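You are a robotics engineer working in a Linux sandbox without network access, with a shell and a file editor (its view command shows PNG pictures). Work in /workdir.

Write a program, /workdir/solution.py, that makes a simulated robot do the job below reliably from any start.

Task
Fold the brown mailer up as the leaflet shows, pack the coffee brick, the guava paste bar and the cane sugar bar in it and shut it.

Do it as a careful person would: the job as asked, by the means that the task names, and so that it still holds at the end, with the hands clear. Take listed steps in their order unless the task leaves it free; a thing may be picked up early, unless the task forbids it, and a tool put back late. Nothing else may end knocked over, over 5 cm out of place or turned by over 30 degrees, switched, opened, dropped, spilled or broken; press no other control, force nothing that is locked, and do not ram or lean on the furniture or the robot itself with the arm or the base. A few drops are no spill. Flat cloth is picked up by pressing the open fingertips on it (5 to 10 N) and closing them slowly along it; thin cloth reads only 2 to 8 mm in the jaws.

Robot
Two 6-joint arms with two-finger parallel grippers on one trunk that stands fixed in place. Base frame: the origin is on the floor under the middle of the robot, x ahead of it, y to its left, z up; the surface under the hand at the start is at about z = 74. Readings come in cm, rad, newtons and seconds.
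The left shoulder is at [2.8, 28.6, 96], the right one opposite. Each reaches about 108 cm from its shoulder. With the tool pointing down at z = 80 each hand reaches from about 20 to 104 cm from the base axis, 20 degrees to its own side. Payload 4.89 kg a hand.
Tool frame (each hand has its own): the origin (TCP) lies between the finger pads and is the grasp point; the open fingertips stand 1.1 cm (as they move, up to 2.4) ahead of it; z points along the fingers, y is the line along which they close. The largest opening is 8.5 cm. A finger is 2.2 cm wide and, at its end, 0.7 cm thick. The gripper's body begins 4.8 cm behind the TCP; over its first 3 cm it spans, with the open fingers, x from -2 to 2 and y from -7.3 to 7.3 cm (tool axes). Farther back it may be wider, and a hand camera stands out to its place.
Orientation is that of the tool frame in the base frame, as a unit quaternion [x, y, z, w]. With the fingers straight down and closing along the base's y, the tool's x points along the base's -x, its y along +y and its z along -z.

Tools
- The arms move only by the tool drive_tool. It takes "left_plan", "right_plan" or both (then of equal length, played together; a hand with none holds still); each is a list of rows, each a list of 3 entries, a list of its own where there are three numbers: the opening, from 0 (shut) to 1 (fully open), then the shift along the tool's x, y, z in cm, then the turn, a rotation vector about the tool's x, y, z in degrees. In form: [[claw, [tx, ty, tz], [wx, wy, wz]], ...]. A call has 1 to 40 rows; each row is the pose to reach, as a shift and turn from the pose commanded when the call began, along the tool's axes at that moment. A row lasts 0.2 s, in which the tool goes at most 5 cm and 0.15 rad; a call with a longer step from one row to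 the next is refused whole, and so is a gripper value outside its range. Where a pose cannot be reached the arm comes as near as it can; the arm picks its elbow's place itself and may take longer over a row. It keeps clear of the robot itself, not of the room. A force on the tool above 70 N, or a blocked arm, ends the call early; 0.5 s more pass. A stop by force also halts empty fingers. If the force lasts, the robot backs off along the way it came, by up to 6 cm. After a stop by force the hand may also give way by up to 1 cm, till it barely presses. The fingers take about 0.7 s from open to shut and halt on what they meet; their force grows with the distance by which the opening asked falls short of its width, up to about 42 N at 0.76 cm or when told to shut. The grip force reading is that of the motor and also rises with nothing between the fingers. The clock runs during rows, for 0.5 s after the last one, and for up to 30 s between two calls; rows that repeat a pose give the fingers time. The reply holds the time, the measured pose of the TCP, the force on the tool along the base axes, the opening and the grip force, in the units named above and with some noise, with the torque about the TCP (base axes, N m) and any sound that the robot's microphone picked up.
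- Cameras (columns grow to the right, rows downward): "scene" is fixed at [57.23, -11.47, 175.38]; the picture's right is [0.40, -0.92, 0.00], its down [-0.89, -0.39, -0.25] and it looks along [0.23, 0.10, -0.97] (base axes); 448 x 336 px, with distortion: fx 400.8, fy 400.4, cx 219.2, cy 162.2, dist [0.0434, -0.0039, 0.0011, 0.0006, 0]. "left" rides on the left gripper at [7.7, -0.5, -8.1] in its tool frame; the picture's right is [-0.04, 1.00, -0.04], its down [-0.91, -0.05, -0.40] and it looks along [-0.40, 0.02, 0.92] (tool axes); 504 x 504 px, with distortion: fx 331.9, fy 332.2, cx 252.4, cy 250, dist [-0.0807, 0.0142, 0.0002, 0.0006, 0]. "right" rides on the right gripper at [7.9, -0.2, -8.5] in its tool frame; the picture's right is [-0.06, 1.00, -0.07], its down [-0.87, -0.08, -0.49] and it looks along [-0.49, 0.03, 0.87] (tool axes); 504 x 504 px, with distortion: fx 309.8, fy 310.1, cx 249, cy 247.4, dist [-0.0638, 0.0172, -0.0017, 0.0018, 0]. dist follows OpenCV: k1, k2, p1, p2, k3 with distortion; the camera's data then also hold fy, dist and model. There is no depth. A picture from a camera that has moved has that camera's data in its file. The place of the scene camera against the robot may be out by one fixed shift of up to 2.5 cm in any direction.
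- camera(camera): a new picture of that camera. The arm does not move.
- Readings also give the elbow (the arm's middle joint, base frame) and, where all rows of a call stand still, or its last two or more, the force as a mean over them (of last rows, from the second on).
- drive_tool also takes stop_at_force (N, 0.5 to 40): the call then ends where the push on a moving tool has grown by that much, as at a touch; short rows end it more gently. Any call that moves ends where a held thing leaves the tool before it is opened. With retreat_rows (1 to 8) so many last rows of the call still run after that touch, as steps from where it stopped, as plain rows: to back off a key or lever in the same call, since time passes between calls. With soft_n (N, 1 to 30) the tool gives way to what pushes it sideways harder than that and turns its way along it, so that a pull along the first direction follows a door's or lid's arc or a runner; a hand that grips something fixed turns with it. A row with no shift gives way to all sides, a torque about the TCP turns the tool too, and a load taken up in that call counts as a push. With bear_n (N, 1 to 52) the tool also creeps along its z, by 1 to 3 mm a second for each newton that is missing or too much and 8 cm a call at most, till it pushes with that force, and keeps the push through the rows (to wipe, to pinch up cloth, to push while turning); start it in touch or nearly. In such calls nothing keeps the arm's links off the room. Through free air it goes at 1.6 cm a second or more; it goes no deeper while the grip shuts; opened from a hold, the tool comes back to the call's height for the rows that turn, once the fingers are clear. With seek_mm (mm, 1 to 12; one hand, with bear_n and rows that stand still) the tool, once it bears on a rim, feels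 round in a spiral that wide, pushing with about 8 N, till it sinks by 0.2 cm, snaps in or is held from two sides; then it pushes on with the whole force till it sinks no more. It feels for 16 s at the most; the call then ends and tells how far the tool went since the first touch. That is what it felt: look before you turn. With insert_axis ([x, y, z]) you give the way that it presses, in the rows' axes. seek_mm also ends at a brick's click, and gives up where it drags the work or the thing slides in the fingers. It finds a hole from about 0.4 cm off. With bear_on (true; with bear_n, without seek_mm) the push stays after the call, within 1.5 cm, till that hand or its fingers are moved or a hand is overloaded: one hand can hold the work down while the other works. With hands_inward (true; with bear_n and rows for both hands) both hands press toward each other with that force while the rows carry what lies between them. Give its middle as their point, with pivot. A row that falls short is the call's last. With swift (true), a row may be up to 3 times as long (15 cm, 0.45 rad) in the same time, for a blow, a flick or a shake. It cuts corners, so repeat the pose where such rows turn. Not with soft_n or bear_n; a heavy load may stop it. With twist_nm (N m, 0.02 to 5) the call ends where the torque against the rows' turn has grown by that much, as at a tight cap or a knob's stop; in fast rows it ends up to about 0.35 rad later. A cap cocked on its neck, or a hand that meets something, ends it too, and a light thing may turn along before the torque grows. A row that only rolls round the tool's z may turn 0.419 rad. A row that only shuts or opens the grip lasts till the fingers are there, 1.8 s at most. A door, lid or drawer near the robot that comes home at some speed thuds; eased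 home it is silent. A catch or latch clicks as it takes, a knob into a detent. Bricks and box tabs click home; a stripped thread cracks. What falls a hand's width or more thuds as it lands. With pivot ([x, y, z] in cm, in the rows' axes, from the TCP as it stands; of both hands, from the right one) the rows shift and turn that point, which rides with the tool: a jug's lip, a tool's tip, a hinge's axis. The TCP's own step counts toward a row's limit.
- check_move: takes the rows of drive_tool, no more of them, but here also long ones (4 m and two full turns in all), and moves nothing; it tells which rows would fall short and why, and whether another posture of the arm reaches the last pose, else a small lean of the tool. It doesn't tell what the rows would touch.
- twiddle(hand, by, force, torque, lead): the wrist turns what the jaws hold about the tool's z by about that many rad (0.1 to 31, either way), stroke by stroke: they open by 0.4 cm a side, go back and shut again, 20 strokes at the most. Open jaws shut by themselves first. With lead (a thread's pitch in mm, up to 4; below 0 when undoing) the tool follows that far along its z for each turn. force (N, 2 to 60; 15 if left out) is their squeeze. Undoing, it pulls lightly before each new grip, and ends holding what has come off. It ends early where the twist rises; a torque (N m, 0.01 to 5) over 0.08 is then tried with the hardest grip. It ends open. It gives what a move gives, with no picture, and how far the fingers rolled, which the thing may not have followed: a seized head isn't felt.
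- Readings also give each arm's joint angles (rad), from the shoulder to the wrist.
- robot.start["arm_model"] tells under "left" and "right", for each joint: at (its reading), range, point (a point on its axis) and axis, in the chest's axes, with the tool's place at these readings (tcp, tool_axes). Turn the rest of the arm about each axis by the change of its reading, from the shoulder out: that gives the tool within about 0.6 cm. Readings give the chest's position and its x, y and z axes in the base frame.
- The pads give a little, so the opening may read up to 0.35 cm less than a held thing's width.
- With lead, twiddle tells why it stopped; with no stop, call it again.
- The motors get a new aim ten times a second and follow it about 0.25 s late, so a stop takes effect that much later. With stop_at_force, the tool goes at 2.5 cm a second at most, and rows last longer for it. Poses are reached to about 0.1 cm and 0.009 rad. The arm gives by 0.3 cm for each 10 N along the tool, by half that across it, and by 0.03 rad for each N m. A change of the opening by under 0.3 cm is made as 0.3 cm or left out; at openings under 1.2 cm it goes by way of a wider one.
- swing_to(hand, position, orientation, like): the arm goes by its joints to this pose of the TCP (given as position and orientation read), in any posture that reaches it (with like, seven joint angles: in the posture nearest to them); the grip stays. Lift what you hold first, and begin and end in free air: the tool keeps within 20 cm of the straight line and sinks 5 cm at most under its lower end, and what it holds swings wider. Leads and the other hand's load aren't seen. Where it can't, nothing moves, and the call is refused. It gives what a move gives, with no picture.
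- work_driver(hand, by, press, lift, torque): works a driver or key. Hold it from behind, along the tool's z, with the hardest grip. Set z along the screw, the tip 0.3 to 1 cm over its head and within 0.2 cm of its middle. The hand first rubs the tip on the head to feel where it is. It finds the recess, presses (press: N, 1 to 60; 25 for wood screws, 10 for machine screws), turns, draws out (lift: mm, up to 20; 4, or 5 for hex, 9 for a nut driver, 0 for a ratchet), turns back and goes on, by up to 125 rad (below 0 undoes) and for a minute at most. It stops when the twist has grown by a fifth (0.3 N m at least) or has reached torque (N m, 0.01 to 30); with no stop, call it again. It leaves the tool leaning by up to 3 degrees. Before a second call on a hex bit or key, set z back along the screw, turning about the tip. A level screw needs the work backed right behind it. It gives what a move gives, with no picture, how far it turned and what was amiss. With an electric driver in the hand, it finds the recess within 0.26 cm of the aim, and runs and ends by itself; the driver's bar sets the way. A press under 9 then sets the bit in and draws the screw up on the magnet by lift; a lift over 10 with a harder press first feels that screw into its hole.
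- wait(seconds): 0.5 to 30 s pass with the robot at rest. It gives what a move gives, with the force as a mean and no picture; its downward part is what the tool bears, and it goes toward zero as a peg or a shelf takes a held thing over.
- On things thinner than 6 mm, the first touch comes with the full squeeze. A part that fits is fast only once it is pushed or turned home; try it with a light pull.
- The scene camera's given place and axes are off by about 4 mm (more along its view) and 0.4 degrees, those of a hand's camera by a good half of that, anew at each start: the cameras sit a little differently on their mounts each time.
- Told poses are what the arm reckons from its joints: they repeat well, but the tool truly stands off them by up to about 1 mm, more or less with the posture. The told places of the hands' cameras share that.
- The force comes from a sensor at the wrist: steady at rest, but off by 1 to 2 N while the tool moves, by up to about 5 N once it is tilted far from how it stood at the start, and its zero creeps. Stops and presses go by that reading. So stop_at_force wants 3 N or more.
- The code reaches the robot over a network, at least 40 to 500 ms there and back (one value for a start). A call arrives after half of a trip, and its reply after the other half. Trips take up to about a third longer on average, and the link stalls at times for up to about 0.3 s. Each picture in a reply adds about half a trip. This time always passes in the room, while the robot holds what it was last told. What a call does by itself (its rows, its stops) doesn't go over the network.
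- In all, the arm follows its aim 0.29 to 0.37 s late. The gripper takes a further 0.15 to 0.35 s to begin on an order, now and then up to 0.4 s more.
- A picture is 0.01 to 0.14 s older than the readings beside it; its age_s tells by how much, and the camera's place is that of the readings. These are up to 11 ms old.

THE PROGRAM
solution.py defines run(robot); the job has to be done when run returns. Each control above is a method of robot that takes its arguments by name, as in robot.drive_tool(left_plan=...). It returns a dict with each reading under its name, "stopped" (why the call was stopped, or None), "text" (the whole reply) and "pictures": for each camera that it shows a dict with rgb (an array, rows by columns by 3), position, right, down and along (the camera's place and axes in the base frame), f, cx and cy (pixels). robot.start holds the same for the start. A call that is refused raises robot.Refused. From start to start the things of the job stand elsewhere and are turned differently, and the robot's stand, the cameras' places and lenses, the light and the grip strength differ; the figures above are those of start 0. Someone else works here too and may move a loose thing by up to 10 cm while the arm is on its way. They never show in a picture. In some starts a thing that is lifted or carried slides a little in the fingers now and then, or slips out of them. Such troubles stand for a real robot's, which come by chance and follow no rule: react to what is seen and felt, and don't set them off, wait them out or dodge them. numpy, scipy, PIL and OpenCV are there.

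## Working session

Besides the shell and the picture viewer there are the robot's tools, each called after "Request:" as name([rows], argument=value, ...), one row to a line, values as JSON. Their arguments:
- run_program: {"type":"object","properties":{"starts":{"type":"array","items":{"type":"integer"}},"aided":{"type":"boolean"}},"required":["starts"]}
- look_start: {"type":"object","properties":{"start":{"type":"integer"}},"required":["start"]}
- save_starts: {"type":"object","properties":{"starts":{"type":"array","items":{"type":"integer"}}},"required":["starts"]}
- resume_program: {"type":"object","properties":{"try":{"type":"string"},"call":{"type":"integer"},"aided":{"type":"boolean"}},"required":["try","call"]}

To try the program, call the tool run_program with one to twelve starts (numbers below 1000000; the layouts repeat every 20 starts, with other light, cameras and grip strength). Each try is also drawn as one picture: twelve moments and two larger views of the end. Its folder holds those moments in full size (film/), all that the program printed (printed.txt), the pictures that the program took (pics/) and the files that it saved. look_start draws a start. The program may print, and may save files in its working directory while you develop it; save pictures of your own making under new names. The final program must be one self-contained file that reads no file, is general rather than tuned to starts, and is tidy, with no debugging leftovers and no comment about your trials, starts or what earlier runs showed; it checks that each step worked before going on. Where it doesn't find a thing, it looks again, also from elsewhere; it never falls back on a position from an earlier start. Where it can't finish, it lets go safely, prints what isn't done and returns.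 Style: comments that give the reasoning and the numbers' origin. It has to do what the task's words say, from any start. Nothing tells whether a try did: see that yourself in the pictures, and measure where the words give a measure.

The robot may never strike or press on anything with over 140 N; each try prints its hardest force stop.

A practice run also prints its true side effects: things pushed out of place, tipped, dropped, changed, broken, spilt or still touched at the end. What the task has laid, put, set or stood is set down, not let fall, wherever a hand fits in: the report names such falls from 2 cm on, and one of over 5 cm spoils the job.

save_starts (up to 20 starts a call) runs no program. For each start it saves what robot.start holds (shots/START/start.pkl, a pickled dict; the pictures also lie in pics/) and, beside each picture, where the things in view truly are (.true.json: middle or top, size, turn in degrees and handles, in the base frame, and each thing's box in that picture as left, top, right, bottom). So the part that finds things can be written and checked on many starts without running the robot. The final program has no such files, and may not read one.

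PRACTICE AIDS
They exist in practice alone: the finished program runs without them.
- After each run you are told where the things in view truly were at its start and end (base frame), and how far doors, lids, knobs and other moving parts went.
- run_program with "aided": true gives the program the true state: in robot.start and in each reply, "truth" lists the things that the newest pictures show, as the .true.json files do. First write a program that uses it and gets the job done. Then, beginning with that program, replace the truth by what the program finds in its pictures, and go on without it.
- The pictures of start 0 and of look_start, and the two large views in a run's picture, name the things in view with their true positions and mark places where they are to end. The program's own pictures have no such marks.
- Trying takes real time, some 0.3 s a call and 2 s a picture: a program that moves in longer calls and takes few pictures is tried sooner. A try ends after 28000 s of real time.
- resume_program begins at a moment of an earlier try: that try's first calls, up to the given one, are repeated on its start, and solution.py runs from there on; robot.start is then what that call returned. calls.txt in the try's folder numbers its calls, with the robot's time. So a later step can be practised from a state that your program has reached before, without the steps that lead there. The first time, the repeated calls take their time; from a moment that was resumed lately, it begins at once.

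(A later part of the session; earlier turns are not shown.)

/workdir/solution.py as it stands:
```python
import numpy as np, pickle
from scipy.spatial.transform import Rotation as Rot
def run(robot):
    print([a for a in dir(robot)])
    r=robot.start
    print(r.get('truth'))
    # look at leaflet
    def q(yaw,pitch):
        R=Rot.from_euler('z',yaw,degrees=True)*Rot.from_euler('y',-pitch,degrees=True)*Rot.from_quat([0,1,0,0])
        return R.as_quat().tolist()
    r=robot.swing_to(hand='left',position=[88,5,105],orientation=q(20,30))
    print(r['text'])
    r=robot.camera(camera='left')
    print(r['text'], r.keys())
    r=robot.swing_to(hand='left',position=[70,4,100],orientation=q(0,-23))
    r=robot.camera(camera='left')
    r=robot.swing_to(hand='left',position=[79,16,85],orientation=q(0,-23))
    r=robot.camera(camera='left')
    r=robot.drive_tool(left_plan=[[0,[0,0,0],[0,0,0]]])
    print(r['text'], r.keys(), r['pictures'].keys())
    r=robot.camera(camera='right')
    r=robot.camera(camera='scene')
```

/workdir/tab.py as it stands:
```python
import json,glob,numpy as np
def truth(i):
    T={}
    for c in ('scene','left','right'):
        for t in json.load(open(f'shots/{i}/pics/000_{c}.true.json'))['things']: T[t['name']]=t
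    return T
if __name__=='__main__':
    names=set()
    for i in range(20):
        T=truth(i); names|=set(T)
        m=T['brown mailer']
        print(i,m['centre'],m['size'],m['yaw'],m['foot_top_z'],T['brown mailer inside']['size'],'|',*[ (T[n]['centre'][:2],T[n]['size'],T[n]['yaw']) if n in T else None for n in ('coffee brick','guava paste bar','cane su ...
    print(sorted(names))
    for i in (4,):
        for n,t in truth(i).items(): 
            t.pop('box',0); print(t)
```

```bash
cd /workdir && ls -R runs/003_start0; cat runs/003_start0/calls.txt; head -c 1200 runs/003_start0/printed.txt; python3 -c "
import cv2,glob,numpy as np
f=sorted(glob.glob('runs/003_start0/pics/*left.png'))
print(f)
cv2.imwrite('v/a.png',np.hstack([cv2.imread(x) for x in f[-2:]]))
cv2.imwrite('v/b.png',cv2.resize(cv2.imread(f[-3])[::-1,::-1],None,fx=2.5,fy=2.5,interpolation=cv2.INTER_CUBIC))
"
```

```text
runs/003_start0:
calls.txt
film
film.png
pics
printed.txt
solution.py

runs/003_start0/film:
00_0s.png
01_0s.png
02_6s.png
03_6s.png
04_6s.png
05_6s.png
06_9s.png
07_9s.png
08_9s.png
09_9s.png
10_9s.png
11_9s.png

runs/003_start0/pics:
000_left.json
000_left.png
000_right.json
000_right.png
000_scene.json
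000_scene.png
002_left.json
002_left.png
004_left.json
004_left.png
007_left.json
007_left.png
009_right.json
009_right.png
010_scene.json
010_scene.png
1 2.0 s swing_to
2 2.1 s camera
3 4.1 s swing_to
4 4.2 s camera
5 6.3 s swing_to
6 6.3 s camera
7 9.0 s drive_tool
8 9.1 s camera
9 9.1 s camera
['Refused', '__class__', '__copy__', '__deepcopy__', '__delattr__', '__dict__', '__dir__', '__doc__', '__eq__', '__firstlineno__', '__format__', '__ge__', '__getattr__', '__getattribute__', '__getstate__', '__gt__', '__hash__', '__init__', '__init_subclass__', '__le__', '__lt__', '__module__', '__ne__', '__new__', '__reduce__', '__reduce_ex__', '__repr__', '__setattr__', '__sizeof__', '__static_attributes__', '__str__', '__subclasshook__', '__weakref__', '_answer', '_n', 'start']
[{'name': 'brown mailer', 'centre': [72.2, 4.4, 74.2], 'size': [18.6, 10.3, 0.3], 'yaw': 93.0, 'tilt': 0, 'foot_top_z': [74.0, 74.3]}, {'name': 'coffee brick', 'centre': [97.2, -25.0, 75.1], 'size': [8.2, 5.1, 2.0], 'yaw': 153.0, 'tilt': 0, 'foot_top_z': [74.0, 76.1]}, {'name': 'brown mailer inside', 'top': [71.8, 4.3, 74.3], 'size': [14.2, 7.6], 'yaw': 93.0}, {'name': 'guava paste bar', 'centre': [61.5, 27.2, 74.9], 'size': [7.5, 4.3, 1.8], 'yaw': 163.0, 'tilt': 0, 'foot_top_z': [74.0, 75.8]}, {'name': 'cane sugar bar', 'centre': [83.2, -28.2, 74.9], 'size': [6.6, 4.0, 1.7], 'yaw': 148.0, 'tilt': 0, 'foot_top_z': [74.0, 75.7]}, {'name': 'brown mailer right lid wing', 'centre': [55.0, 14.1, 74.2], 'handles['runs/003_start0/pics/000_left.png', 'runs/003_start0/pics/002_left.png', 'runs/003_start0/pics/004_left.png', 'runs/003_start0/pics/007_left.png']
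```

View /workdir/v/b.png

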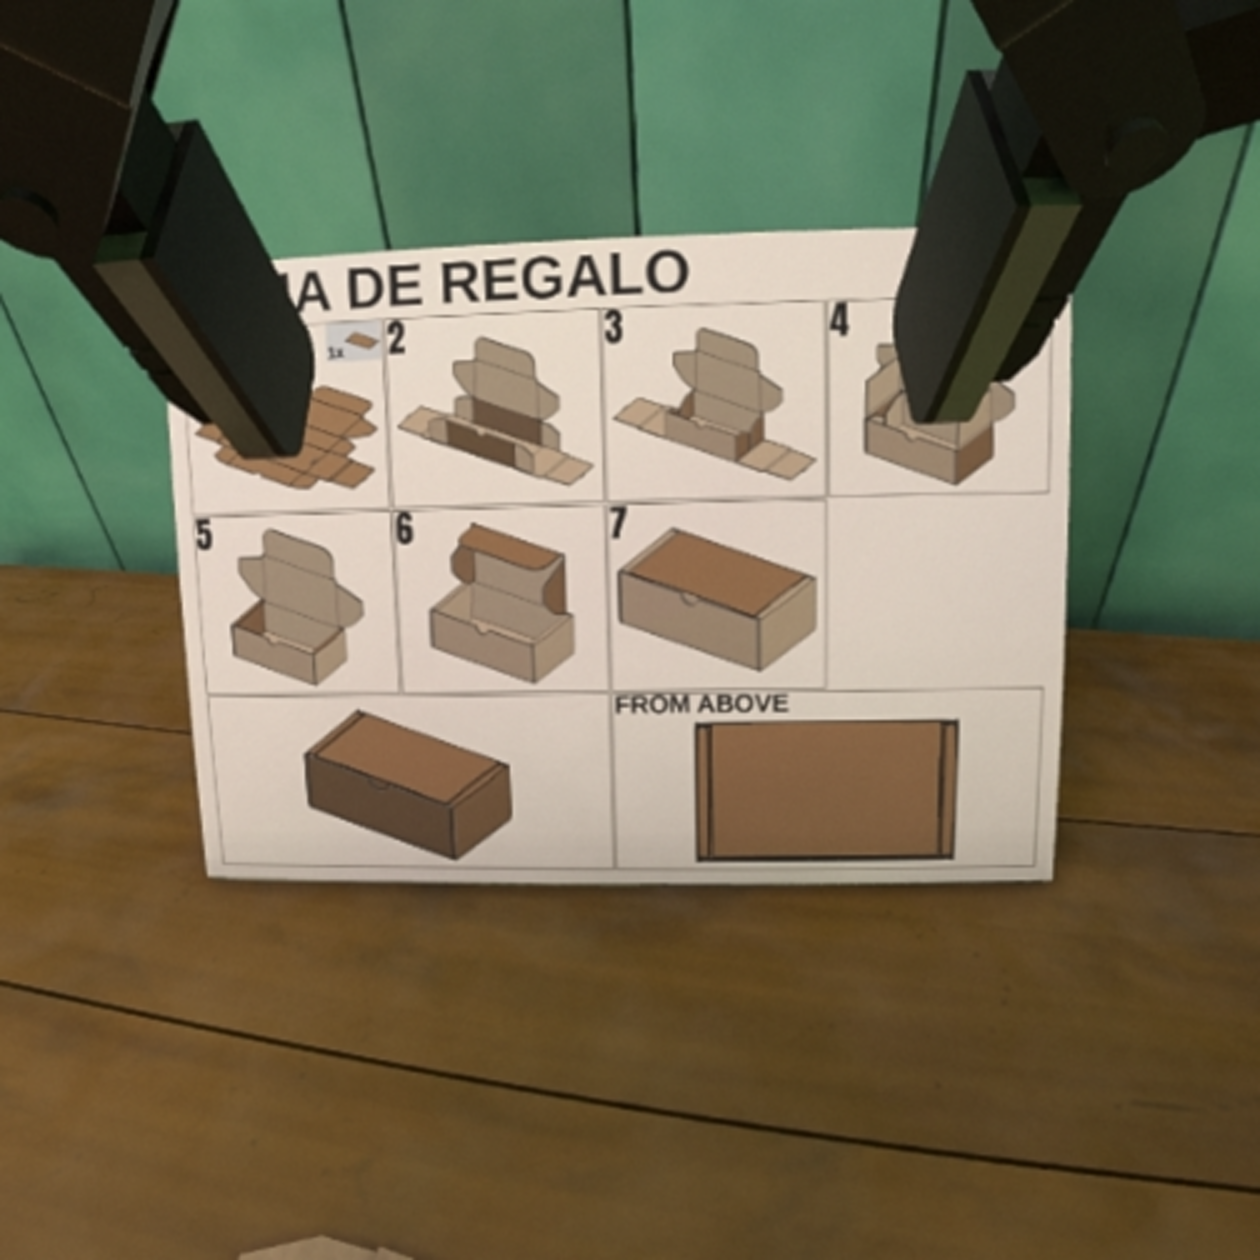

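View /workdir/v/a.png

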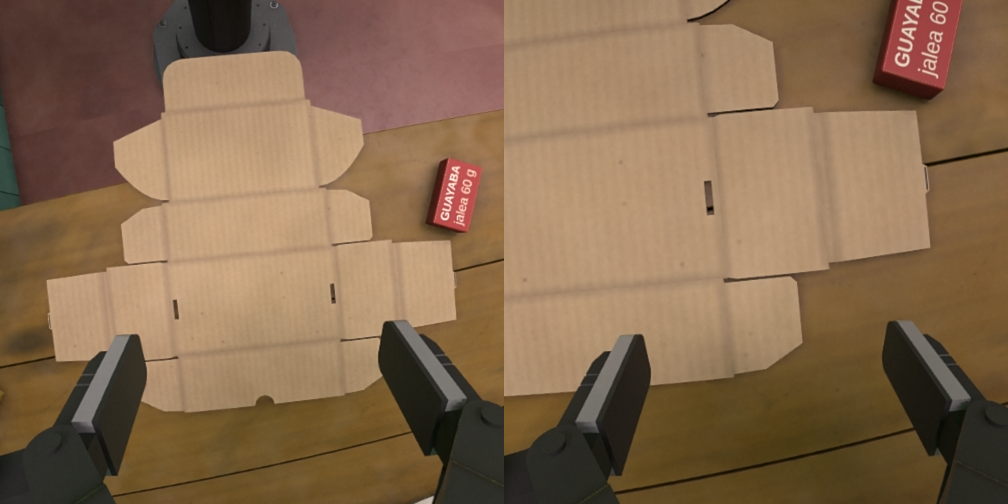

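View /workdir/runs/003_start0/film.png

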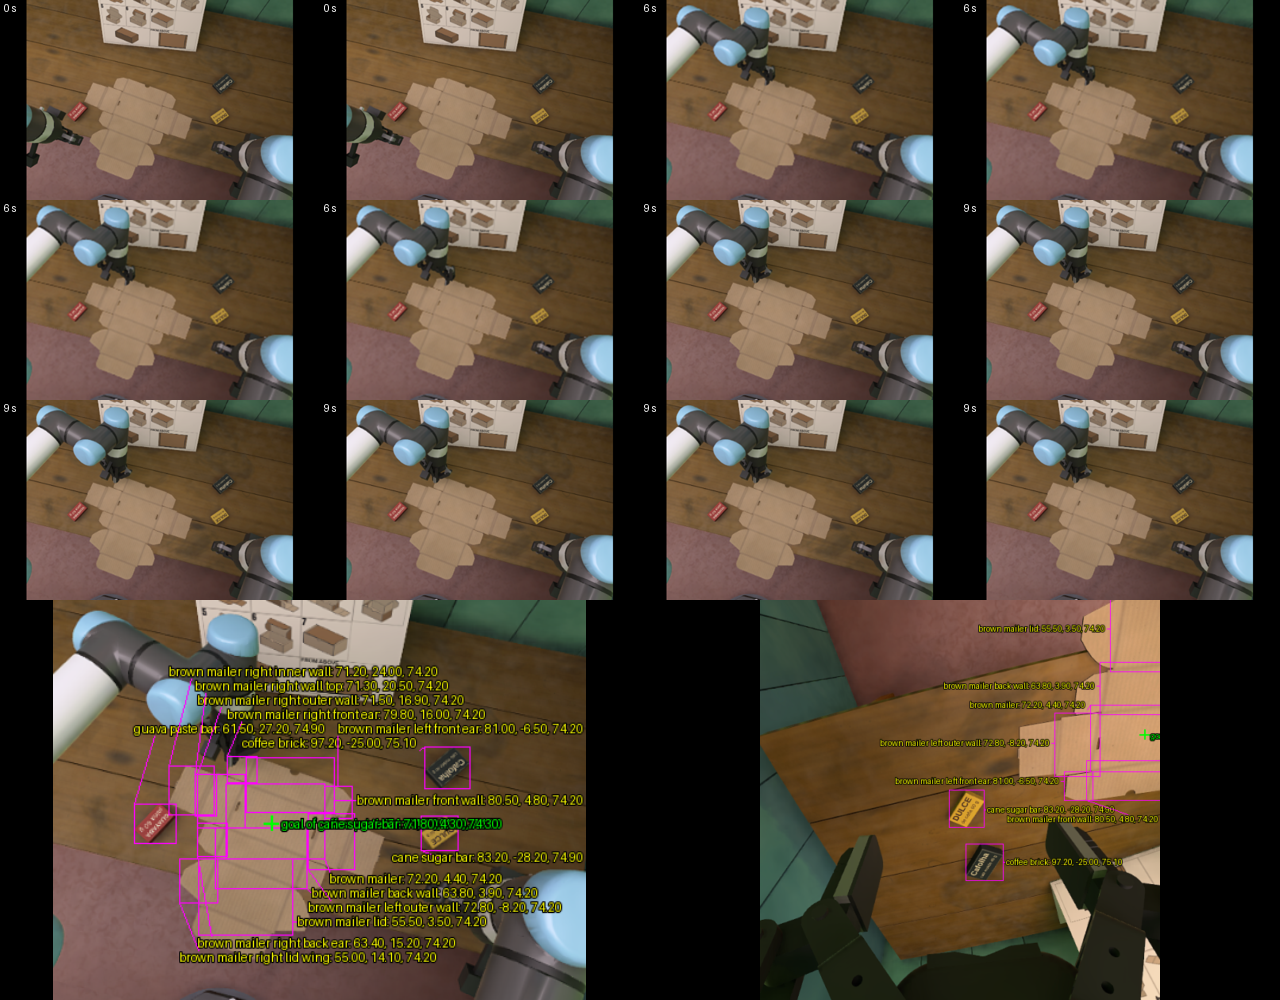

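```bash
cd /workdir
cat > lib0.py <<'E'
import numpy as np
from scipy.spatial.transform import Rotation as Rot, Slerp
np.set_printoptions(precision=2, suppress=True, linewidth=200)
HANDS=('left','right')
def A(*a): return np.array(a,float)
def unit(v):
    v=np.asarray(v,float); return v/np.linalg.norm(v)
def rx(d): return Rot.from_euler('x',d,degrees=True).as_matrix()
def ry(d): return Rot.from_euler('y',d,degrees=True).as_matrix()
def rz(d): return Rot.from_euler('z',d,degrees=True).as_matrix()
def sind(d): return np.sin(np.radians(d))
def cosd(d): return np.cos(np.radians(d))
def ahead(claw): return 1.1+np.sqrt(5.75**2-(3.7-4.27*(1-claw))**2)-4.4
# tool down, camera toward mailer -y
DOWN=np.array([[0,-1,0],[-1,0,0],[0,0,-1.]]).T
class Rig:
    def __init__(s,robot):
        s.robot=robot; s.r=robot.start; s.n=0
        if 'left_position' not in s.r: s.r=robot.wait(seconds=0.5)
        s.p={};s.R={};s.c={}
        for h in HANDS:
            s.sync(h); s.c[h]=float(np.clip(s.r[h+'_finger_gap']/8.5,0,1))
        s.o=np.zeros(3); s.M=np.eye(3); s.T={}
        s.note(robot.start)
    def note(s,r):
        s.fresh=set()
        for t in r.get('truth') or []:
            s.T[t['name']]=t; s.fresh.add(t['name'])
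    def frame_from_truth(s,z=None):
        m=s.T['brown mailer']; yaw=m['yaw']
        s.o=A(m['centre'][0],m['centre'][1],z if z is not None else s.o[2]); s.M=rz(yaw)
    def sync(s,h):
        s.p[h]=np.array(s.r[h+'_position']); s.R[h]=Rot.from_quat(s.r[h+'_orientation']).as_matrix()
    def tip(s,h):
        R=Rot.from_quat(s.r[h+'_orientation']).as_matrix()
        return s.M.T@(np.array(s.r[h+'_position'])+R[:,2]*ahead(s.c[h])-s.o)
    def ctip(s,h): return s.M.T@(s.p[h]+s.R[h][:,2]*ahead(s.c[h])-s.o)
    def cR(s,h): return s.M.T@s.R[h]
    def F(s,h): return s.M.T@np.array(s.r.get(h+'_mean force',s.r[h+'_ft_force']))
    def path(s,h,wps,v):
        t,R,c=s.ctip(h),s.cR(h),s.c[h]; out=[]
        for w in wps:
            t1=t if w[0] is None else np.asarray(w[0],float)
            R1=w[1] if len(w)>1 and w[1] is not None else R
            c1=w[2] if len(w)>2 else c
            rv=Rot.from_matrix(R.T@R1).as_rotvec()
            n=max(1,int(np.ceil(max(np.linalg.norm(t1-t)/(v*0.2),np.linalg.norm(rv)/0.13)-1e-6)))
            for k in range(1,n+1):
                a=k/n; Rk=s.M@R@Rot.from_rotvec(rv*a).as_matrix(); ck=c+(c1-c)*a
                out.append((s.o+s.M@(t+(t1-t)*a)-Rk[:,2]*ahead(ck),Rk,ck))
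            t,R,c=t1,R1,c1
        return out
    def go(s,left=None,right=None,v=15,hold=0,**kw):
        P={h:s.path(h,w,v) for h,w in (('left',left),('right',right)) if w}
        n=max(map(len,P.values()))+hold
        for h in P: P[h]+= [P[h][-1]]*(n-len(P[h]))
        for i in range(0,n,40):
            a={h+'_plan':[[float(c),(s.R[h].T@(p-s.p[h])).tolist(),Rot.from_matrix(s.R[h].T@R).as_rotvec(degrees=True).tolist()] for p,R,c in P[h][i:i+40]] for h in P}
            s.r=s.robot.drive_tool(**a,**kw); s.n+=1; s.note(s.r)
            for h in P:
                s.p[h],s.R[h],s.c[h]=P[h][i:i+40][-1]
                e=np.linalg.norm(s.p[h]-s.r[h+'_position'])
                if s.r['stopped'] or 'bear_n' in kw or 'soft_n' in kw: s.sync(h)
                elif e>0.8: print('OFF',h,round(e,2),s.extra())
            if s.r['stopped']:
                if 'stop_at_force' not in kw: print('STOP',s.r['stopped'])
                break
        x=s.extra()
        if x: print('  >>',s.n,x)
        return s.r
    def extra(s):
        return [l for l in s.r['text'].split('\n') if not l.startswith(('t:','left_','right_','chest','left joints','right joints'))]
    def pic(s,*cams):
        f=set()
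        for c in cams or ('scene',):
            r=s.robot.camera(camera=c); s.n+=1; s.note(r); f|=s.fresh
        s.fresh=f
        return r['pictures'][c]
    def ang(s):
        o=[]
        for n in sorted(s.fresh):
            t=s.T[n]
            if 'now' in t and abs(t['now'])>0.5: o.append(''.join(w[0] for w in n.split()[2:])+'=%g'%t['now'])
        if 'brown mailer' in s.fresh:
            m=s.T['brown mailer']; o.append('M%s y%g t%g'%(s.M.T@(m['centre']-s.o),m['yaw'],m['tilt']))
        return ' '.join(o)
    def log(s,tag,*hs):
        print(s.n,tag,*['%s %s F%s'%(h[0],s.tip(h),np.round(s.F(h),1)) for h in hs],s.ang())
E
cat > e1.py <<'E'
def run(robot):
    g=Rig(robot); g.frame_from_truth(g.T['brown mailer']['foot_top_z'][0])
    RL=ry(-35)@DOWN
    g.go(left=[((-15,0,20),RL,0),((-6,1.5,2),)],right=[((10,-14,20),DOWN,0),((5,-14,1.5),)])
    g.log('above','left','right')
    g.go(right=[((5,-14,-0.5),)],v=1,stop_at_force=4); g.log('touch','right')
    g.go(right=[(None,)],hold=2); g.log('still','right')
    g.go(right=[((5,-14,0.6),)],hold=2); g.log('up','right'); g.sync('right')
    for z in (0.3,0.2,0.1,0,-0.1,-0.2,0.1):
        g.go(right=[((5,-14,z),)],hold=2); g.log('z%g'%z,'right')
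    g.go(left=[((-6,1.5,-0.5),)],v=1,stop_at_force=10); g.log('touch','left')
    g.go(left=[(None,)],hold=2); g.log('still','left')
    g.go(left=[(g.ctip('left')-A(0,0,0.3),)],hold=2); g.log('press','left')
    g.pic('scene','right')
    for y in np.arange(-13.1,-12.2,0.1):
        g.go(right=[((5,y,0.1),)],hold=2); g.log('y%.2f'%y,'right','left')
        if g.F('right')[1]<-5: break
    r=-y-1.1-5.15
    for a in (5,10,15,20,30,40,50,60):
        g.go(right=[((5,-5.15-1.1-r*cosd(a)-0.15*sind(a),0.1+r*sind(a)-0.3*(a/60)**2),)],hold=2,v=3); g.log('a%g'%a,'right')
    g.pic('scene','right','left'); g.log('pic')
    for y in (-8,-7,-6.4,-9,-5.4,-9,-4.4,-9,-3.4,-9):
        g.go(right=[((5,y,4.5),)],hold=2,v=3); g.log('y%g'%y,'right')
    g.pic('scene','right','left'); g.log('pic')
    for k in range(3):
        g.r=robot.wait(seconds=10); g.note(g.r); g.log('wait')
E
cat lib0.py e1.py > solution.py
```

```text
(no output)
```

Request:
run_program(starts=[14], aided=true)

```text
start 14: the program ran to its end; ended at 106 s after 53 calls; force stops 0; side effects: gift box is still touched; picture: runs/004_start14/film.png
truly, at the start (base frame, cm): brown mailer middle [68.0, 2.1, 73.2], turned -95.0 degrees; coffee brick middle [85.0, 18.3, 74.0], turned 41.0 degrees; brown mailer inside top [68.4, 2.0, 73.4], turned -95.0 degrees; guava paste bar middle [83.6, -21.0, 73.9], turned 179.0 degrees; cane sugar bar middle [73.4, -32.5, 74.0], turned 46.0 degrees; brown mailer left front ear middle [60.8, 14.0, 73.2], turned to -0.0 degrees (shut 90.0, open 0.0); brown mailer left inner wall middle [69.7, 21.7, 73.2], turned to -0.0 degrees (shut 90.0, open 0.0); brown mailer left wall top middle [69.4, 18.2, 73.2], turned to -0.0 degrees (shut 90.0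, open 0.0); brown mailer left outer wall middle [69.1, 14.6, 73.2], turned to -0.0 degrees (shut 90.0, open 0.0); brown mailer front wall middle [59.6, 2.8, 73.2], turned to 0.0 degrees (shut 90.0, open 0.0); brown mailer left back ear middle [77.2, 12.5, 73.2], turned to 0.0 degrees (shut 90.0, open 0.0); brown mailer right inner wall middle [66.2, -17.5, 73.2], turned to -0.0 degrees (shut 90.0, open 0.0); brown mailer right front ear middle [58.7, -8.4, 73.2], turned to -0.0 degrees (shut 90.0, open 0.0); brown mailer right wall top middle [66.5, -14.1, 73.2], turned to -0.0 degrees (shut 90.0, open 0.0); brown mailer right outer wall middle [66.8, -10.5, 73.2], turned to -0.0 degrees (shut 90.0, open 0.0); brown mailer back wall middle [76.3, 1.3, 73.2], turned to -0.0 degrees (shut 90.0, open 0.0)
truly, at the end (base frame, cm): brown mailer middle [68.3, 2.0, 73.2], turned -93.0 degrees; coffee brick middle [85.0, 18.3, 74.0], turned 41.0 degrees; brown mailer inside top [68.7, 2.0, 73.4], turned -93.0 degrees; guava paste bar middle [83.6, -21.0, 73.9], turned 179.0 degrees; cane sugar bar middle [73.4, -32.5, 74.0], turned 46.0 degrees; brown mailer left outer wall middle [69.0, 14.6, 73.2], turned to 0.0 degrees (shut 90.0, open 0.0); brown mailer left back ear middle [77.2, 12.8, 73.2], turned to 0.0 degrees (shut 90.0, open 0.0); brown mailer front wall middle [59.9, 2.5, 73.2], turned to 0.2 degrees (shut 90.0, open 0.0); brown mailer left wall top middle [69.2, 18.2, 73.2], turned to -0.0 degrees (shut 90.0, open 0.0); brown mailer right front ear middle [59.4, -8.8, 73.2], turned to 0.0 degrees (shut 90.0, open 0.0); brown mailer back wall middle [76.7, 1.5, 73.2], turned to 0.0 degrees (shut 90.0, open 0.0); brown mailer left front ear middle [60.7, 13.7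, 73.2], turned to 0.0 degrees (shut 90.0, open 0.0); brown mailer left inner wall middle [69.4, 21.7, 73.2], turned to -0.0 degrees (shut 90.0, open 0.0); brown mailer right outer wall middle [67.6, -10.6, 73.2], turned to -0.0 degrees (shut 90.0, open 0.0); brown mailer left lid wing middle [85.5, 11.6, 73.2], turned to 0.0 degrees (shut 90.0, open 0.0); brown mailer right wall top middle [67.4, -14.2, 73.2], turned to 0.0 degrees (shut 90.0, open 0.0)
truly, parts that move: brown mailer left front ear turns from 90 (shut) to 0 (open) degrees: -0 at the start, -0 to -0 on the way, 0 at the end; brown mailer left inner wall turns from 90 (shut) to 0 (open) degrees: -0 at the start, -0 to -0 on the way, -0 at the end; brown mailer left wall top turns from 90 (shut) to 0 (open) degrees: -0 at the start, -0 to -0 on the way, -0 at the end; brown mailer left outer wall turns from 90 (shut) to 0 (open) degrees: -0 at the start, -0 to -0 on the way, 0 at the end; brown mailer front wall turns from 90 (shut) to 0 (open) degrees: 0 at the start, 0 to 0.2 on the way, 0.2 at the end; brown mailer left back ear turns from 90 (shut) to 0 (open) degrees: 0 at the start, 0 to 0 on the way, 0 at the end; brown mailer right inner wall turns from 90 (shut) to 0 (open) degrees: -0 at the start, -0 to -0 on the way, -0 at the end; brown mailer right front ear turns from 90 (shut) to 0 (open) degrees: -0 at the start, -0 to -0 on the way, 0 at the end
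-5.98  1.51  0.39] F[ 1.4 -2.  10.2] M[0.  0.  0.1] y-95 t0
19 y-12.90 r [  5.03 -12.9    0.16] F[-0.  -0.   0.2] l [-5.98  1.51  0.39] F[ 1.5 -2.  10.3] M[0.  0.  0.1] y-95 t0
20 y-12.80 r [  4.98 -12.83   0.06] F[ 0.5 -0.   0.6] l [-5.98  1.51  0.39] F[ 1.5 -2.  10.2] M[0.  0.  0.1] y-95 t0
21 y-12.70 r [  5.03 -12.73   0.09] F[ 0.4 -1.4  0.3] l [-5.98  1.53  0.39] F[ 1.5 -1.6 10.1] M[0.  0.  0.1] y-95 t0
22 y-12.60 r [  5.05 -12.61   0.12] F[ 0.7 -1.8  0.6] l [-5.98  1.56  0.39] F[ 1.4 -0.7  9.9] M[0.09 0.11 0.1 ] y-95 t0
23 y-12.50 r [  5.   -12.56   0.13] F[ 0.6 -1.9  0.7] l [-5.99  1.58  0.41] F[ 1.4 -0.2  9.8] M[0.09 0.11 0.1 ] y-94 t0
24 y-12.40 r [  5.05 -12.49   0.12] F[ 0.3 -2.2  0.8] l [-5.99  1.6   0.41] F[1.3 0.3 9.6] M[0.08 0.21 0.1 ] y-94 t0
25 y-12.30 r [  5.04 -12.29   0.16] F[ 0.1 -2.1  0.7] l [-6.    1.63  0.42] F[1.1 1.  9.6] M[0.07 0.31 0.1 ] y-93 t0
26 y-12.20 r [  5.02 -12.28   0.16] F[ 0.  -1.9  0.6] l [-6.    1.64  0.42] F[1.1 1.1 9.5] M[0.07 0.31 0.1 ] y-93 t0
27 a5 r [  4.97 -12.19   0.62] F[ 0.3 -0.7  0.6] M[0.07 0.31 0.1 ] y-93 t0
28 a10 r [  5.03 -12.06   1.17] F[0.1 0.2 0.6] M[0.07 0.31 0.1 ] y-93 t0
29 a15 r [  4.98 -12.03   1.71] F[-0.3 -0.3  0.5] M[0.07 0.31 0.1 ] y-93 t0
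30 a20 r [  5.02 -11.86   2.09] F[-0.2 -0.3  0.3] M[0.07 0.31 0.1 ] y-93 t0
31 a30 r [  4.97 -11.48   3.  ] F[ 0.6 -0.3  0.4] M[0.07 0.31 0.1 ] y-93 t0
32 a40 r [  5.02 -10.9    3.86] F[-0.  -0.1  0. ] M[0.07 0.31 0.1 ] y-93 t0
33 a50 r [  5.   -10.16   4.46] F[-0.2 -0.5  0.2] M[0.07 0.31 0.1 ] y-93 t0
34 a60 r [ 5.   -9.38  4.98] F[-0.3 -0.   0.6] M[0.07 0.31 0.1 ] y-93 t0
37 pic M[0.07 0.31 0.1 ] y-93 t0
38 y-8 r [ 4.99 -7.98  4.51] F[-0.2 -0.1  0.9] M[0.07 0.31 0.1 ] y-93 t0
39 y-7 r [ 5.   -7.    4.55] F[0.2 0.1 0.5] M[0.07 0.31 0.1 ] y-93 t0
40 y-6.4 r [ 5.03 -6.42  4.54] F[0.6 0.3 0.6] M[0.07 0.31 0.1 ] y-93 t0
41 y-9 r [ 4.98 -8.97  4.57] F[-0.1  0.   0.4] M[0.07 0.31 0.1 ] y-93 t0
42 y-5.4 r [ 4.99 -5.39  4.51] F[0.1 0.1 0.7] M[0.07 0.31 0.1 ] y-93 t0
43 y-9 r [ 5.01 -9.01  4.56] F[-0.   0.6  0.7] M[0.07 0.31 0.1 ] y-93 t0
44 y-4.4 r [ 5.01 -4.39  4.47] F[ 0.2 -0.8  1. ] M[0.07 0.31 0.1 ] y-93 t0
45 y-9 r [ 4.99 -9.01  4.56] F[-0.1  0.3  0.6] M[0.07 0.31 0.1 ] y-93 t0
46 y-3.4 r [ 4.96 -3.37  4.53] F[ 0.1 -0.3  0.5] M[0.07 0.31 0.1 ] y-93 t0
47 y-9 r [ 5.01 -8.96  4.54] F[-0.   0.5  0.9] M[0.07 0.31 0.1 ] y-93 t0
50 pic M[0.07 0.31 0.1 ] y-93 t0
50 wait M[0.07 0.31 0.1 ] y-93 t0
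50 wait M[0.07 0.31 0.1 ] y-93 t0
50 wait M[0.07 0.31 0.1 ] y-93 t0
```

```bash
cd /workdir; cat $(ls -d runs/*/ | tail -1)printed.txt
```

```text
1 above l [-5.93  1.5   1.99] F[0.6 0.2 2.4] r [  5.   -14.     1.52] F[0.5 0.3 0.6] M[0.  0.  0.1] y-95 t0
2 touch r [  5.   -13.96  -0.51] F[-0.4  0.7  1.5] M[0.  0.  0.1] y-95 t0
3 still r [  5.01 -13.96  -0.5 ] F[-0.3  0.6  1.5] M[0.  0.  0.1] y-95 t0
4 up r [  4.99 -13.99   0.62] F[ 0.6  0.5 -0.2] M[0.  0.  0.1] y-95 t0
5 z0.3 r [  5.   -13.98   0.28] F[ 0.3 -0.   0.5] M[0.  0.  0.1] y-95 t0
6 z0.2 r [  5.   -13.98   0.19] F[0.4 0.1 0.9] M[0.  0.  0.1] y-95 t0
7 z0.1 r [  5.01 -14.     0.09] F[0.6 0.2 1.1] M[0.  0.  0.1] y-95 t0
8 z0 r [  5.   -13.98  -0.02] F[0.5 0.3 0.5] M[0.  0.  0.1] y-95 t0
9 z-0.1 r [  5.01 -13.97  -0.11] F[0.3 0.1 0.4] M[0.  0.  0.1] y-95 t0
10 z-0.2 r [  5.02 -13.99  -0.21] F[0.3 0.3 0.7] M[0.  0.  0.1] y-95 t0
11 z0.1 r [  5.   -13.97   0.13] F[-0.2  0.1  0.3] M[0.  0.  0.1] y-95 t0
  >> 12 ["stopped in row 12 (left hand): the force on the tool changed by as much as was asked; the commanded pose now lies on the row's line, as far along as the tool got"]
12 touch l [-5.97  1.5   0.46] F[ 2.  -0.3  4.5] M[0.  0.  0.1] y-95 t0
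13 still l [-5.98  1.5   0.47] F[ 1.8 -0.3  4.5] M[0.  0.  0.1] y-95 t0
14 press l [-5.98  1.51  0.39] F[ 1.5 -2.1 10. ] M[0.  0.  0.1] y-95 t0
17 y-13.10 r [  5.03 -13.08   0.14] F[-0.1 -0.3  0.3] l [-5.98  1.51  0.39] F[ 1.5 -2.1 10.3] M[0.  0.  0.1] y-95 t0
18 y-13.00 r [  4.99 -13.01   0.16] F[ 0.1 -0.2  0.6] l [-5.98  1.51  0.39] F[ 1.4 -2.  10.2] M[0.  0.  0.1] y-95 t0
19 y-12.90 r [  5.03 -12.9    0.16] F[-0.  -0.   0.2] l [-5.98  1.51  0.39] F[ 1.5 -2.  10.3] M[0.  0.  0.1] y-95 t0
20 y-12.80 r [  4.98 -12.83   0.06] F[ 0.5 -0.   0.6] l [-5.98  1.51  0.39] F[ 1.5 -2.  10.2] M[0.  0.  0.1] y-95 t0
21 y-12.70 r [  5.03 -12.73   0.09] F[ 0.4 -1.4  0.3] l [-5.98  1.53  0.39] F[ 1.5 -1.6 10.1] M[0.  0.  0.1] y-95 t0
22 y-12.60 r [  5.05 -12.61   0.12] F[ 0.7 -1.8  0.6] l [-5.98  1.56  0.39] F[ 1.4 -0.7  9.9] M[0.09 0.11 0.1 ] y-95 t0
23 y-12.50 r [  5.   -12.56   0.13] F[ 0.6 -1.9  0.7] l [-5.99  1.58  0.41] F[ 1.4 -0.2  9.8] M[0.09 0.11 0.1 ] y-94 t0
24 y-12.40 r [  5.05 -12.49   0.12] F[ 0.3 -2.2  0.8] l [-5.99  1.6   0.41] F[1.3 0.3 9.6] M[0.08 0.21 0.1 ] y-94 t0
25 y-12.30 r [  5.04 -12.29   0.16] F[ 0.1 -2.1  0.7] l [-6.    1.63  0.42] F[1.1 1.  9.6] M[0.07 0.31 0.1 ] y-93 t0
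26 y-12.20 r [  5.02 -12.28   0.16] F[ 0.  -1.9  0.6] l [-6.    1.64  0.42] F[1.1 1.1 9.5] M[0.07 0.31 0.1 ] y-93 t0
27 a5 r [  4.97 -12.19   0.62] F[ 0.3 -0.7  0.6] M[0.07 0.31 0.1 ] y-93 t0
28 a10 r [  5.03 -12.06   1.17] F[0.1 0.2 0.6] M[0.07 0.31 0.1 ] y-93 t0
29 a15 r [  4.98 -12.03   1.71] F[-0.3 -0.3  0.5] M[0.07 0.31 0.1 ] y-93 t0
30 a20 r [  5.02 -11.86   2.09] F[-0.2 -0.3  0.3] M[0.07 0.31 0.1 ] y-93 t0
31 a30 r [  4.97 -11.48   3.  ] F[ 0.6 -0.3  0.4] M[0.07 0.31 0.1 ] y-93 t0
32 a40 r [  5.02 -10.9    3.86] F[-0.  -0.1  0. ] M[0.07 0.31 0.1 ] y-93 t0
33 a50 r [  5.   -10.16   4.46] F[-0.2 -0.5  0.2] M[0.07 0.31 0.1 ] y-93 t0
34 a60 r [ 5.   -9.38  4.98] F[-0.3 -0.   0.6] M[0.07 0.31 0.1 ] y-93 t0
37 pic M[0.07 0.31 0.1 ] y-93 t0
38 y-8 r [ 4.99 -7.98  4.51] F[-0.2 -0.1  0.9] M[0.07 0.31 0.1 ] y-93 t0
39 y-7 r [ 5.   -7.    4.55] F[0.2 0.1 0.5] M[0.07 0.31 0.1 ] y-93 t0
40 y-6.4 r [ 5.03 -6.42  4.54] F[0.6 0.3 0.6] M[0.07 0.31 0.1 ] y-93 t0
41 y-9 r [ 4.98 -8.97  4.57] F[-0.1  0.   0.4] M[0.07 0.31 0.1 ] y-93 t0
42 y-5.4 r [ 4.99 -5.39  4.51] F[0.1 0.1 0.7] M[0.07 0.31 0.1 ] y-93 t0
43 y-9 r [ 5.01 -9.01  4.56] F[-0.   0.6  0.7] M[0.07 0.31 0.1 ] y-93 t0
44 y-4.4 r [ 5.01 -4.39  4.47] F[ 0.2 -0.8  1. ] M[0.07 0.31 0.1 ] y-93 t0
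45 y-9 r [ 4.99 -9.01  4.56] F[-0.1  0.3  0.6] M[0.07 0.31 0.1 ] y-93 t0
46 y-3.4 r [ 4.96 -3.37  4.53] F[ 0.1 -0.3  0.5] M[0.07 0.31 0.1 ] y-93 t0
47 y-9 r [ 5.01 -8.96  4.54] F[-0.   0.5  0.9] M[0.07 0.31 0.1 ] y-93 t0
50 pic M[0.07 0.31 0.1 ] y-93 t0
50 wait M[0.07 0.31 0.1 ] y-93 t0
50 wait M[0.07 0.31 0.1 ] y-93 t0
50 wait M[0.07 0.31 0.1 ] y-93 t0
```

```bash
cd /workdir && cat > vis0.py <<'E'
import pickle,cv2,numpy as np
from tab import truth
def project(c,P):
    d=np.asarray(P,float)-c['position']; z=d@c['along']; x=d@c['right']/z; y=d@c['down']/z
    k1,k2,p1,p2,k3=c['dist']; r=x*x+y*y; s=1+k1*r+k2*r*r+k3*r**3
    return np.stack([c['cx']+c['f']*(x*s+2*p1*x*y+p2*(r+2*x*x)),c['cy']+c['fy']*(y*s+p1*(r+2*y*y)+2*p2*x*y)],-1)
def start(i): return pickle.load(open(f'shots/{i}/start.pkl','rb'))
if __name__=='__main__':
    out=[]
    for i in range(20):
        c=start(i)['pictures']['scene']; z=truth(i)['brown mailer']['foot_top_z'][0]
        X,Y=np.meshgrid(np.arange(125,25,-1/3),np.arange(65,-65,-1/3),indexing='ij')
        uv=project(c,np.stack([X,Y,X*0+z],-1)).astype(np.float32)
        im=cv2.remap(c['rgb'],uv[...,0],uv[...,1],cv2.INTER_LINEAR)[...,::-1].copy()
        for x in (40,60,80,100): cv2.line(im,(0,(125-x)*3),(15,(125-x)*3),(255,255,255)); cv2.putText(im,str(x),(16,(125-x)*3),0,0.35,(255,255,255))
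        cv2.putText(im,str(i),(350,25),0,0.8,(0,255,255),2)
        out.append(im)
    cv2.imwrite('v/a.png',np.vstack([np.hstack(out[r*5:r*5+5]) for r in range(4)]))
E
python3 vis0.py
```

```text
(no output)
```

View /workdir/v/a.png

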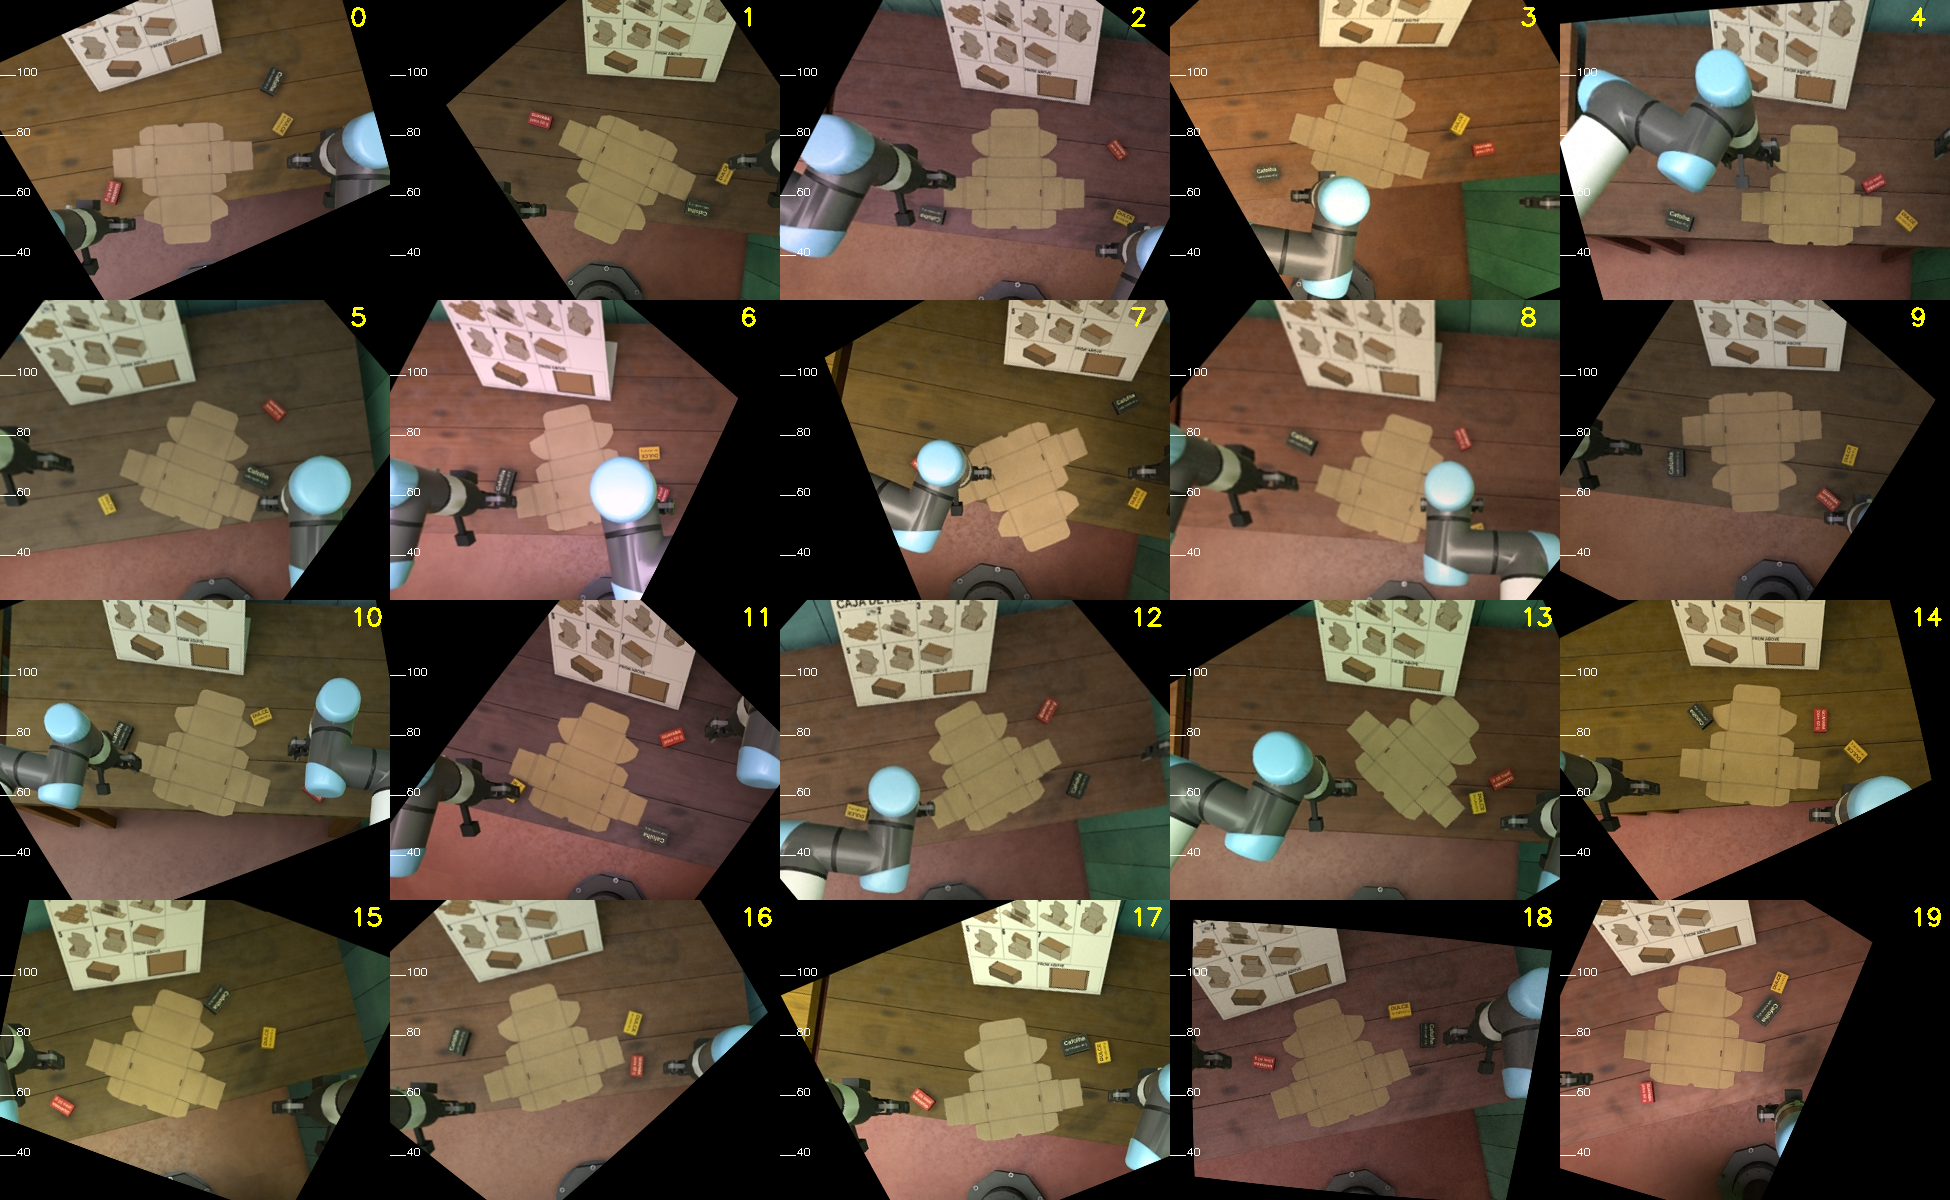

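```bash
cd /workdir
python3 - <<'E'
s=open('lib0.py').read()
s=s.replace("HANDS=('left','right')","""HANDS=('left','right')
import builtins
def print(*a):
    with open('log.txt','a') as f: builtins.print(*a,file=f)
""")
open('lib0.py','w').write(s)
E
cat > e1.py <<'E'
def run(robot):
    g=Rig(robot); g.frame_from_truth(g.T['brown mailer']['foot_top_z'][0])
    RL=ry(-30)@rz(-90)@DOWN
    g.go(left=[((-15,0,20),RL,0.8),((-7,0,1),)],right=[((10,-14,20),DOWN,0),((4,-13.3,0.0),)])
    g.go(left=[((-7,0,-0.3),)],v=2,hold=2); g.log('press','left')
    for y in (-12.7,-12.6,-12.5,-12.4,-12.3):
        g.go(right=[((4,y,0.0),)],hold=2); g.log('y%.2f'%y,'right','left')
        if g.F('right')[1]<-4: break
    r=-y-1.1-5.15
    for a in (5,10,20,30,45,60):
        g.go(right=[((4,-5.15-1.1-r*cosd(a)-0.15*sind(a),0.0+r*sind(a)-0.3*(a/60)**2),)],hold=2,v=3); g.log('a%g'%a,'right')
    for y in (-7.5,-10,-6.4,-10,-5,-10,-3.5,-10):
        g.go(right=[((4,y,4.5),)],hold=2,v=6); g.log('y%g'%y,'right')
    g.pic('scene','right'); g.log('pic')
    g.r=robot.wait(seconds=8); g.note(g.r); g.log('wait')
E
cat lib0.py e1.py > solution.py
cat > last.sh <<'E'
#!/bin/bash
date; for d in $(ls -d /workdir/runs/*/ | tail -${1:-1}); do echo $d; cat $(find $d -name log.txt); done
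E
chmod +x last.sh
```

```text
(no output)
```

Request:
run_program(starts=[14], aided=true)

```text
start 14: the program ran to its end; ended at 46 s after 22 calls; force stops 0; side effects: gift box is still touched; picture: runs/005_start14/film.png
truly, at the start (base frame, cm): brown mailer middle [68.0, 2.1, 73.2], turned -95.0 degrees; coffee brick middle [85.0, 18.3, 74.0], turned 41.0 degrees; brown mailer inside top [68.4, 2.0, 73.4], turned -95.0 degrees; guava paste bar middle [83.6, -21.0, 73.9], turned 179.0 degrees; cane sugar bar middle [73.4, -32.5, 74.0], turned 46.0 degrees; brown mailer left front ear middle [60.8, 14.0, 73.2], turned to -0.0 degrees (shut 90.0, open 0.0); brown mailer left inner wall middle [69.7, 21.7, 73.2], turned to -0.0 degrees (shut 90.0, open 0.0); brown mailer left wall top middle [69.4, 18.2, 73.2], turned to -0.0 degrees (shut 90.0, open 0.0); brown mailer left outer wall middle [69.1, 14.6, 73.2], turned to -0.0 degrees (shut 90.0, open 0.0); brown mailer front wall middle [59.6, 2.8, 73.2], turned to 0.0 degrees (shut 90.0, open 0.0); brown mailer left back ear middle [77.2, 12.5, 73.2], turned to 0.0 degrees (shut 90.0, open 0.0); brown mailer right inner wall middle [66.2, -17.5, 73.2], turned to -0.0 degrees (shut 90.0, open 0.0); brown mailer right front ear middle [58.7, -8.4, 73.2], turned to -0.0 degrees (shut 90.0, open 0.0); brown mailer right wall top middle [66.5, -14.1, 73.2], turned to -0.0 degrees (shut 90.0, open 0.0); brown mailer right outer wall middle [66.8, -10.5, 73.2], turned to -0.0 degrees (shut 90.0, open 0.0); brown mailer back wall middle [76.3, 1.3, 73.2], turned to -0.0 degrees (shut 90.0, open 0.0)
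truly, at the end (base frame, cm): brown mailer middle [68.1, 2.1, 73.2], turned -95.0 degrees; coffee brick middle [85.0, 18.3, 74.0], turned 41.0 degrees; brown mailer inside top [68.5, 2.1, 73.4], turned -95.0 degrees; guava paste bar middle [83.6, -21.0, 73.9], turned 179.0 degrees; cane sugar bar middle [73.4, -32.5, 74.0], turned 46.0 degrees; brown mailer left outer wall middle [69.1, 14.7, 73.2], turned to 0.0 degrees (shut 90.0, open 0.0); brown mailer front wall middle [59.7, 2.8, 73.3], turned to 0.9 degrees (shut 90.0, open 0.0); brown mailer left wall top middle [69.4, 18.2, 73.2], turned to -0.0 degrees (shut 90.0, open 0.0); brown mailer left back ear middle [77.2, 12.6, 73.2], turned to 0.0 degrees (shut 90.0, open 0.0); brown mailer left front ear middle [60.8, 14.0, 73.3], turned to -0.0 degrees (shut 90.0, open 0.0); brown mailer right front ear middle [58.9, -8.4, 73.3], turned to -0.0 degrees (shut 90.0, open 0.0); brown mailer back wall middle [76.5, 1.4, 73.2], turned to -0.0 degrees (shut 90.0, open 0.0); brown mailer left inner wall middle [69.7, 21.7, 73.2], turned to -0.0 degrees (shut 90.0, open 0.0); brown mailer right outer wall middle [67.0, -10.4, 73.2], turned to -0.0 degrees (shut 90.0, open 0.0); brown mailer left lid wing middle [85.5, 11.3, 73.2], turned to 0.0 degrees (shut 90.0, open 0.0); brown mailer right wall top middle [66.7, -14.0, 73.2], turned to 0.0 degrees (shut 90.0, open 0.0)
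truly, parts that move: brown mailer left front ear turns from 90 (shut) to 0 (open) degrees: -0 at the start, -0 to -0 on the way, -0 at the end; brown mailer left inner wall turns from 90 (shut) to 0 (open) degrees: -0 at the start, -0 to -0 on the way, -0 at the end; brown mailer left wall top turns from 90 (shut) to 0 (open) degrees: -0 at the start, -0 to -0 on the way, -0 at the end; brown mailer left outer wall turns from 90 (shut) to 0 (open) degrees: -0 at the start, -0 to -0 on the way, 0 at the end; brown mailer front wall turns from 90 (shut) to 0 (open) degrees: 0 at the start, 0 to 0.9 on the way, 0.9 at the end; brown mailer left back ear turns from 90 (shut) to 0 (open) degrees: 0 at the start, 0 to 0 on the way, 0 at the end; brown mailer right inner wall turns from 90 (shut) to 0 (open) degrees: -0 at the start, -0 to -0 on the way, -0 at the end; brown mailer right front ear turns from 90 (shut) to 0 (open) degrees: -0 at the start, -0 to -0 on the way, -0 at the end
```

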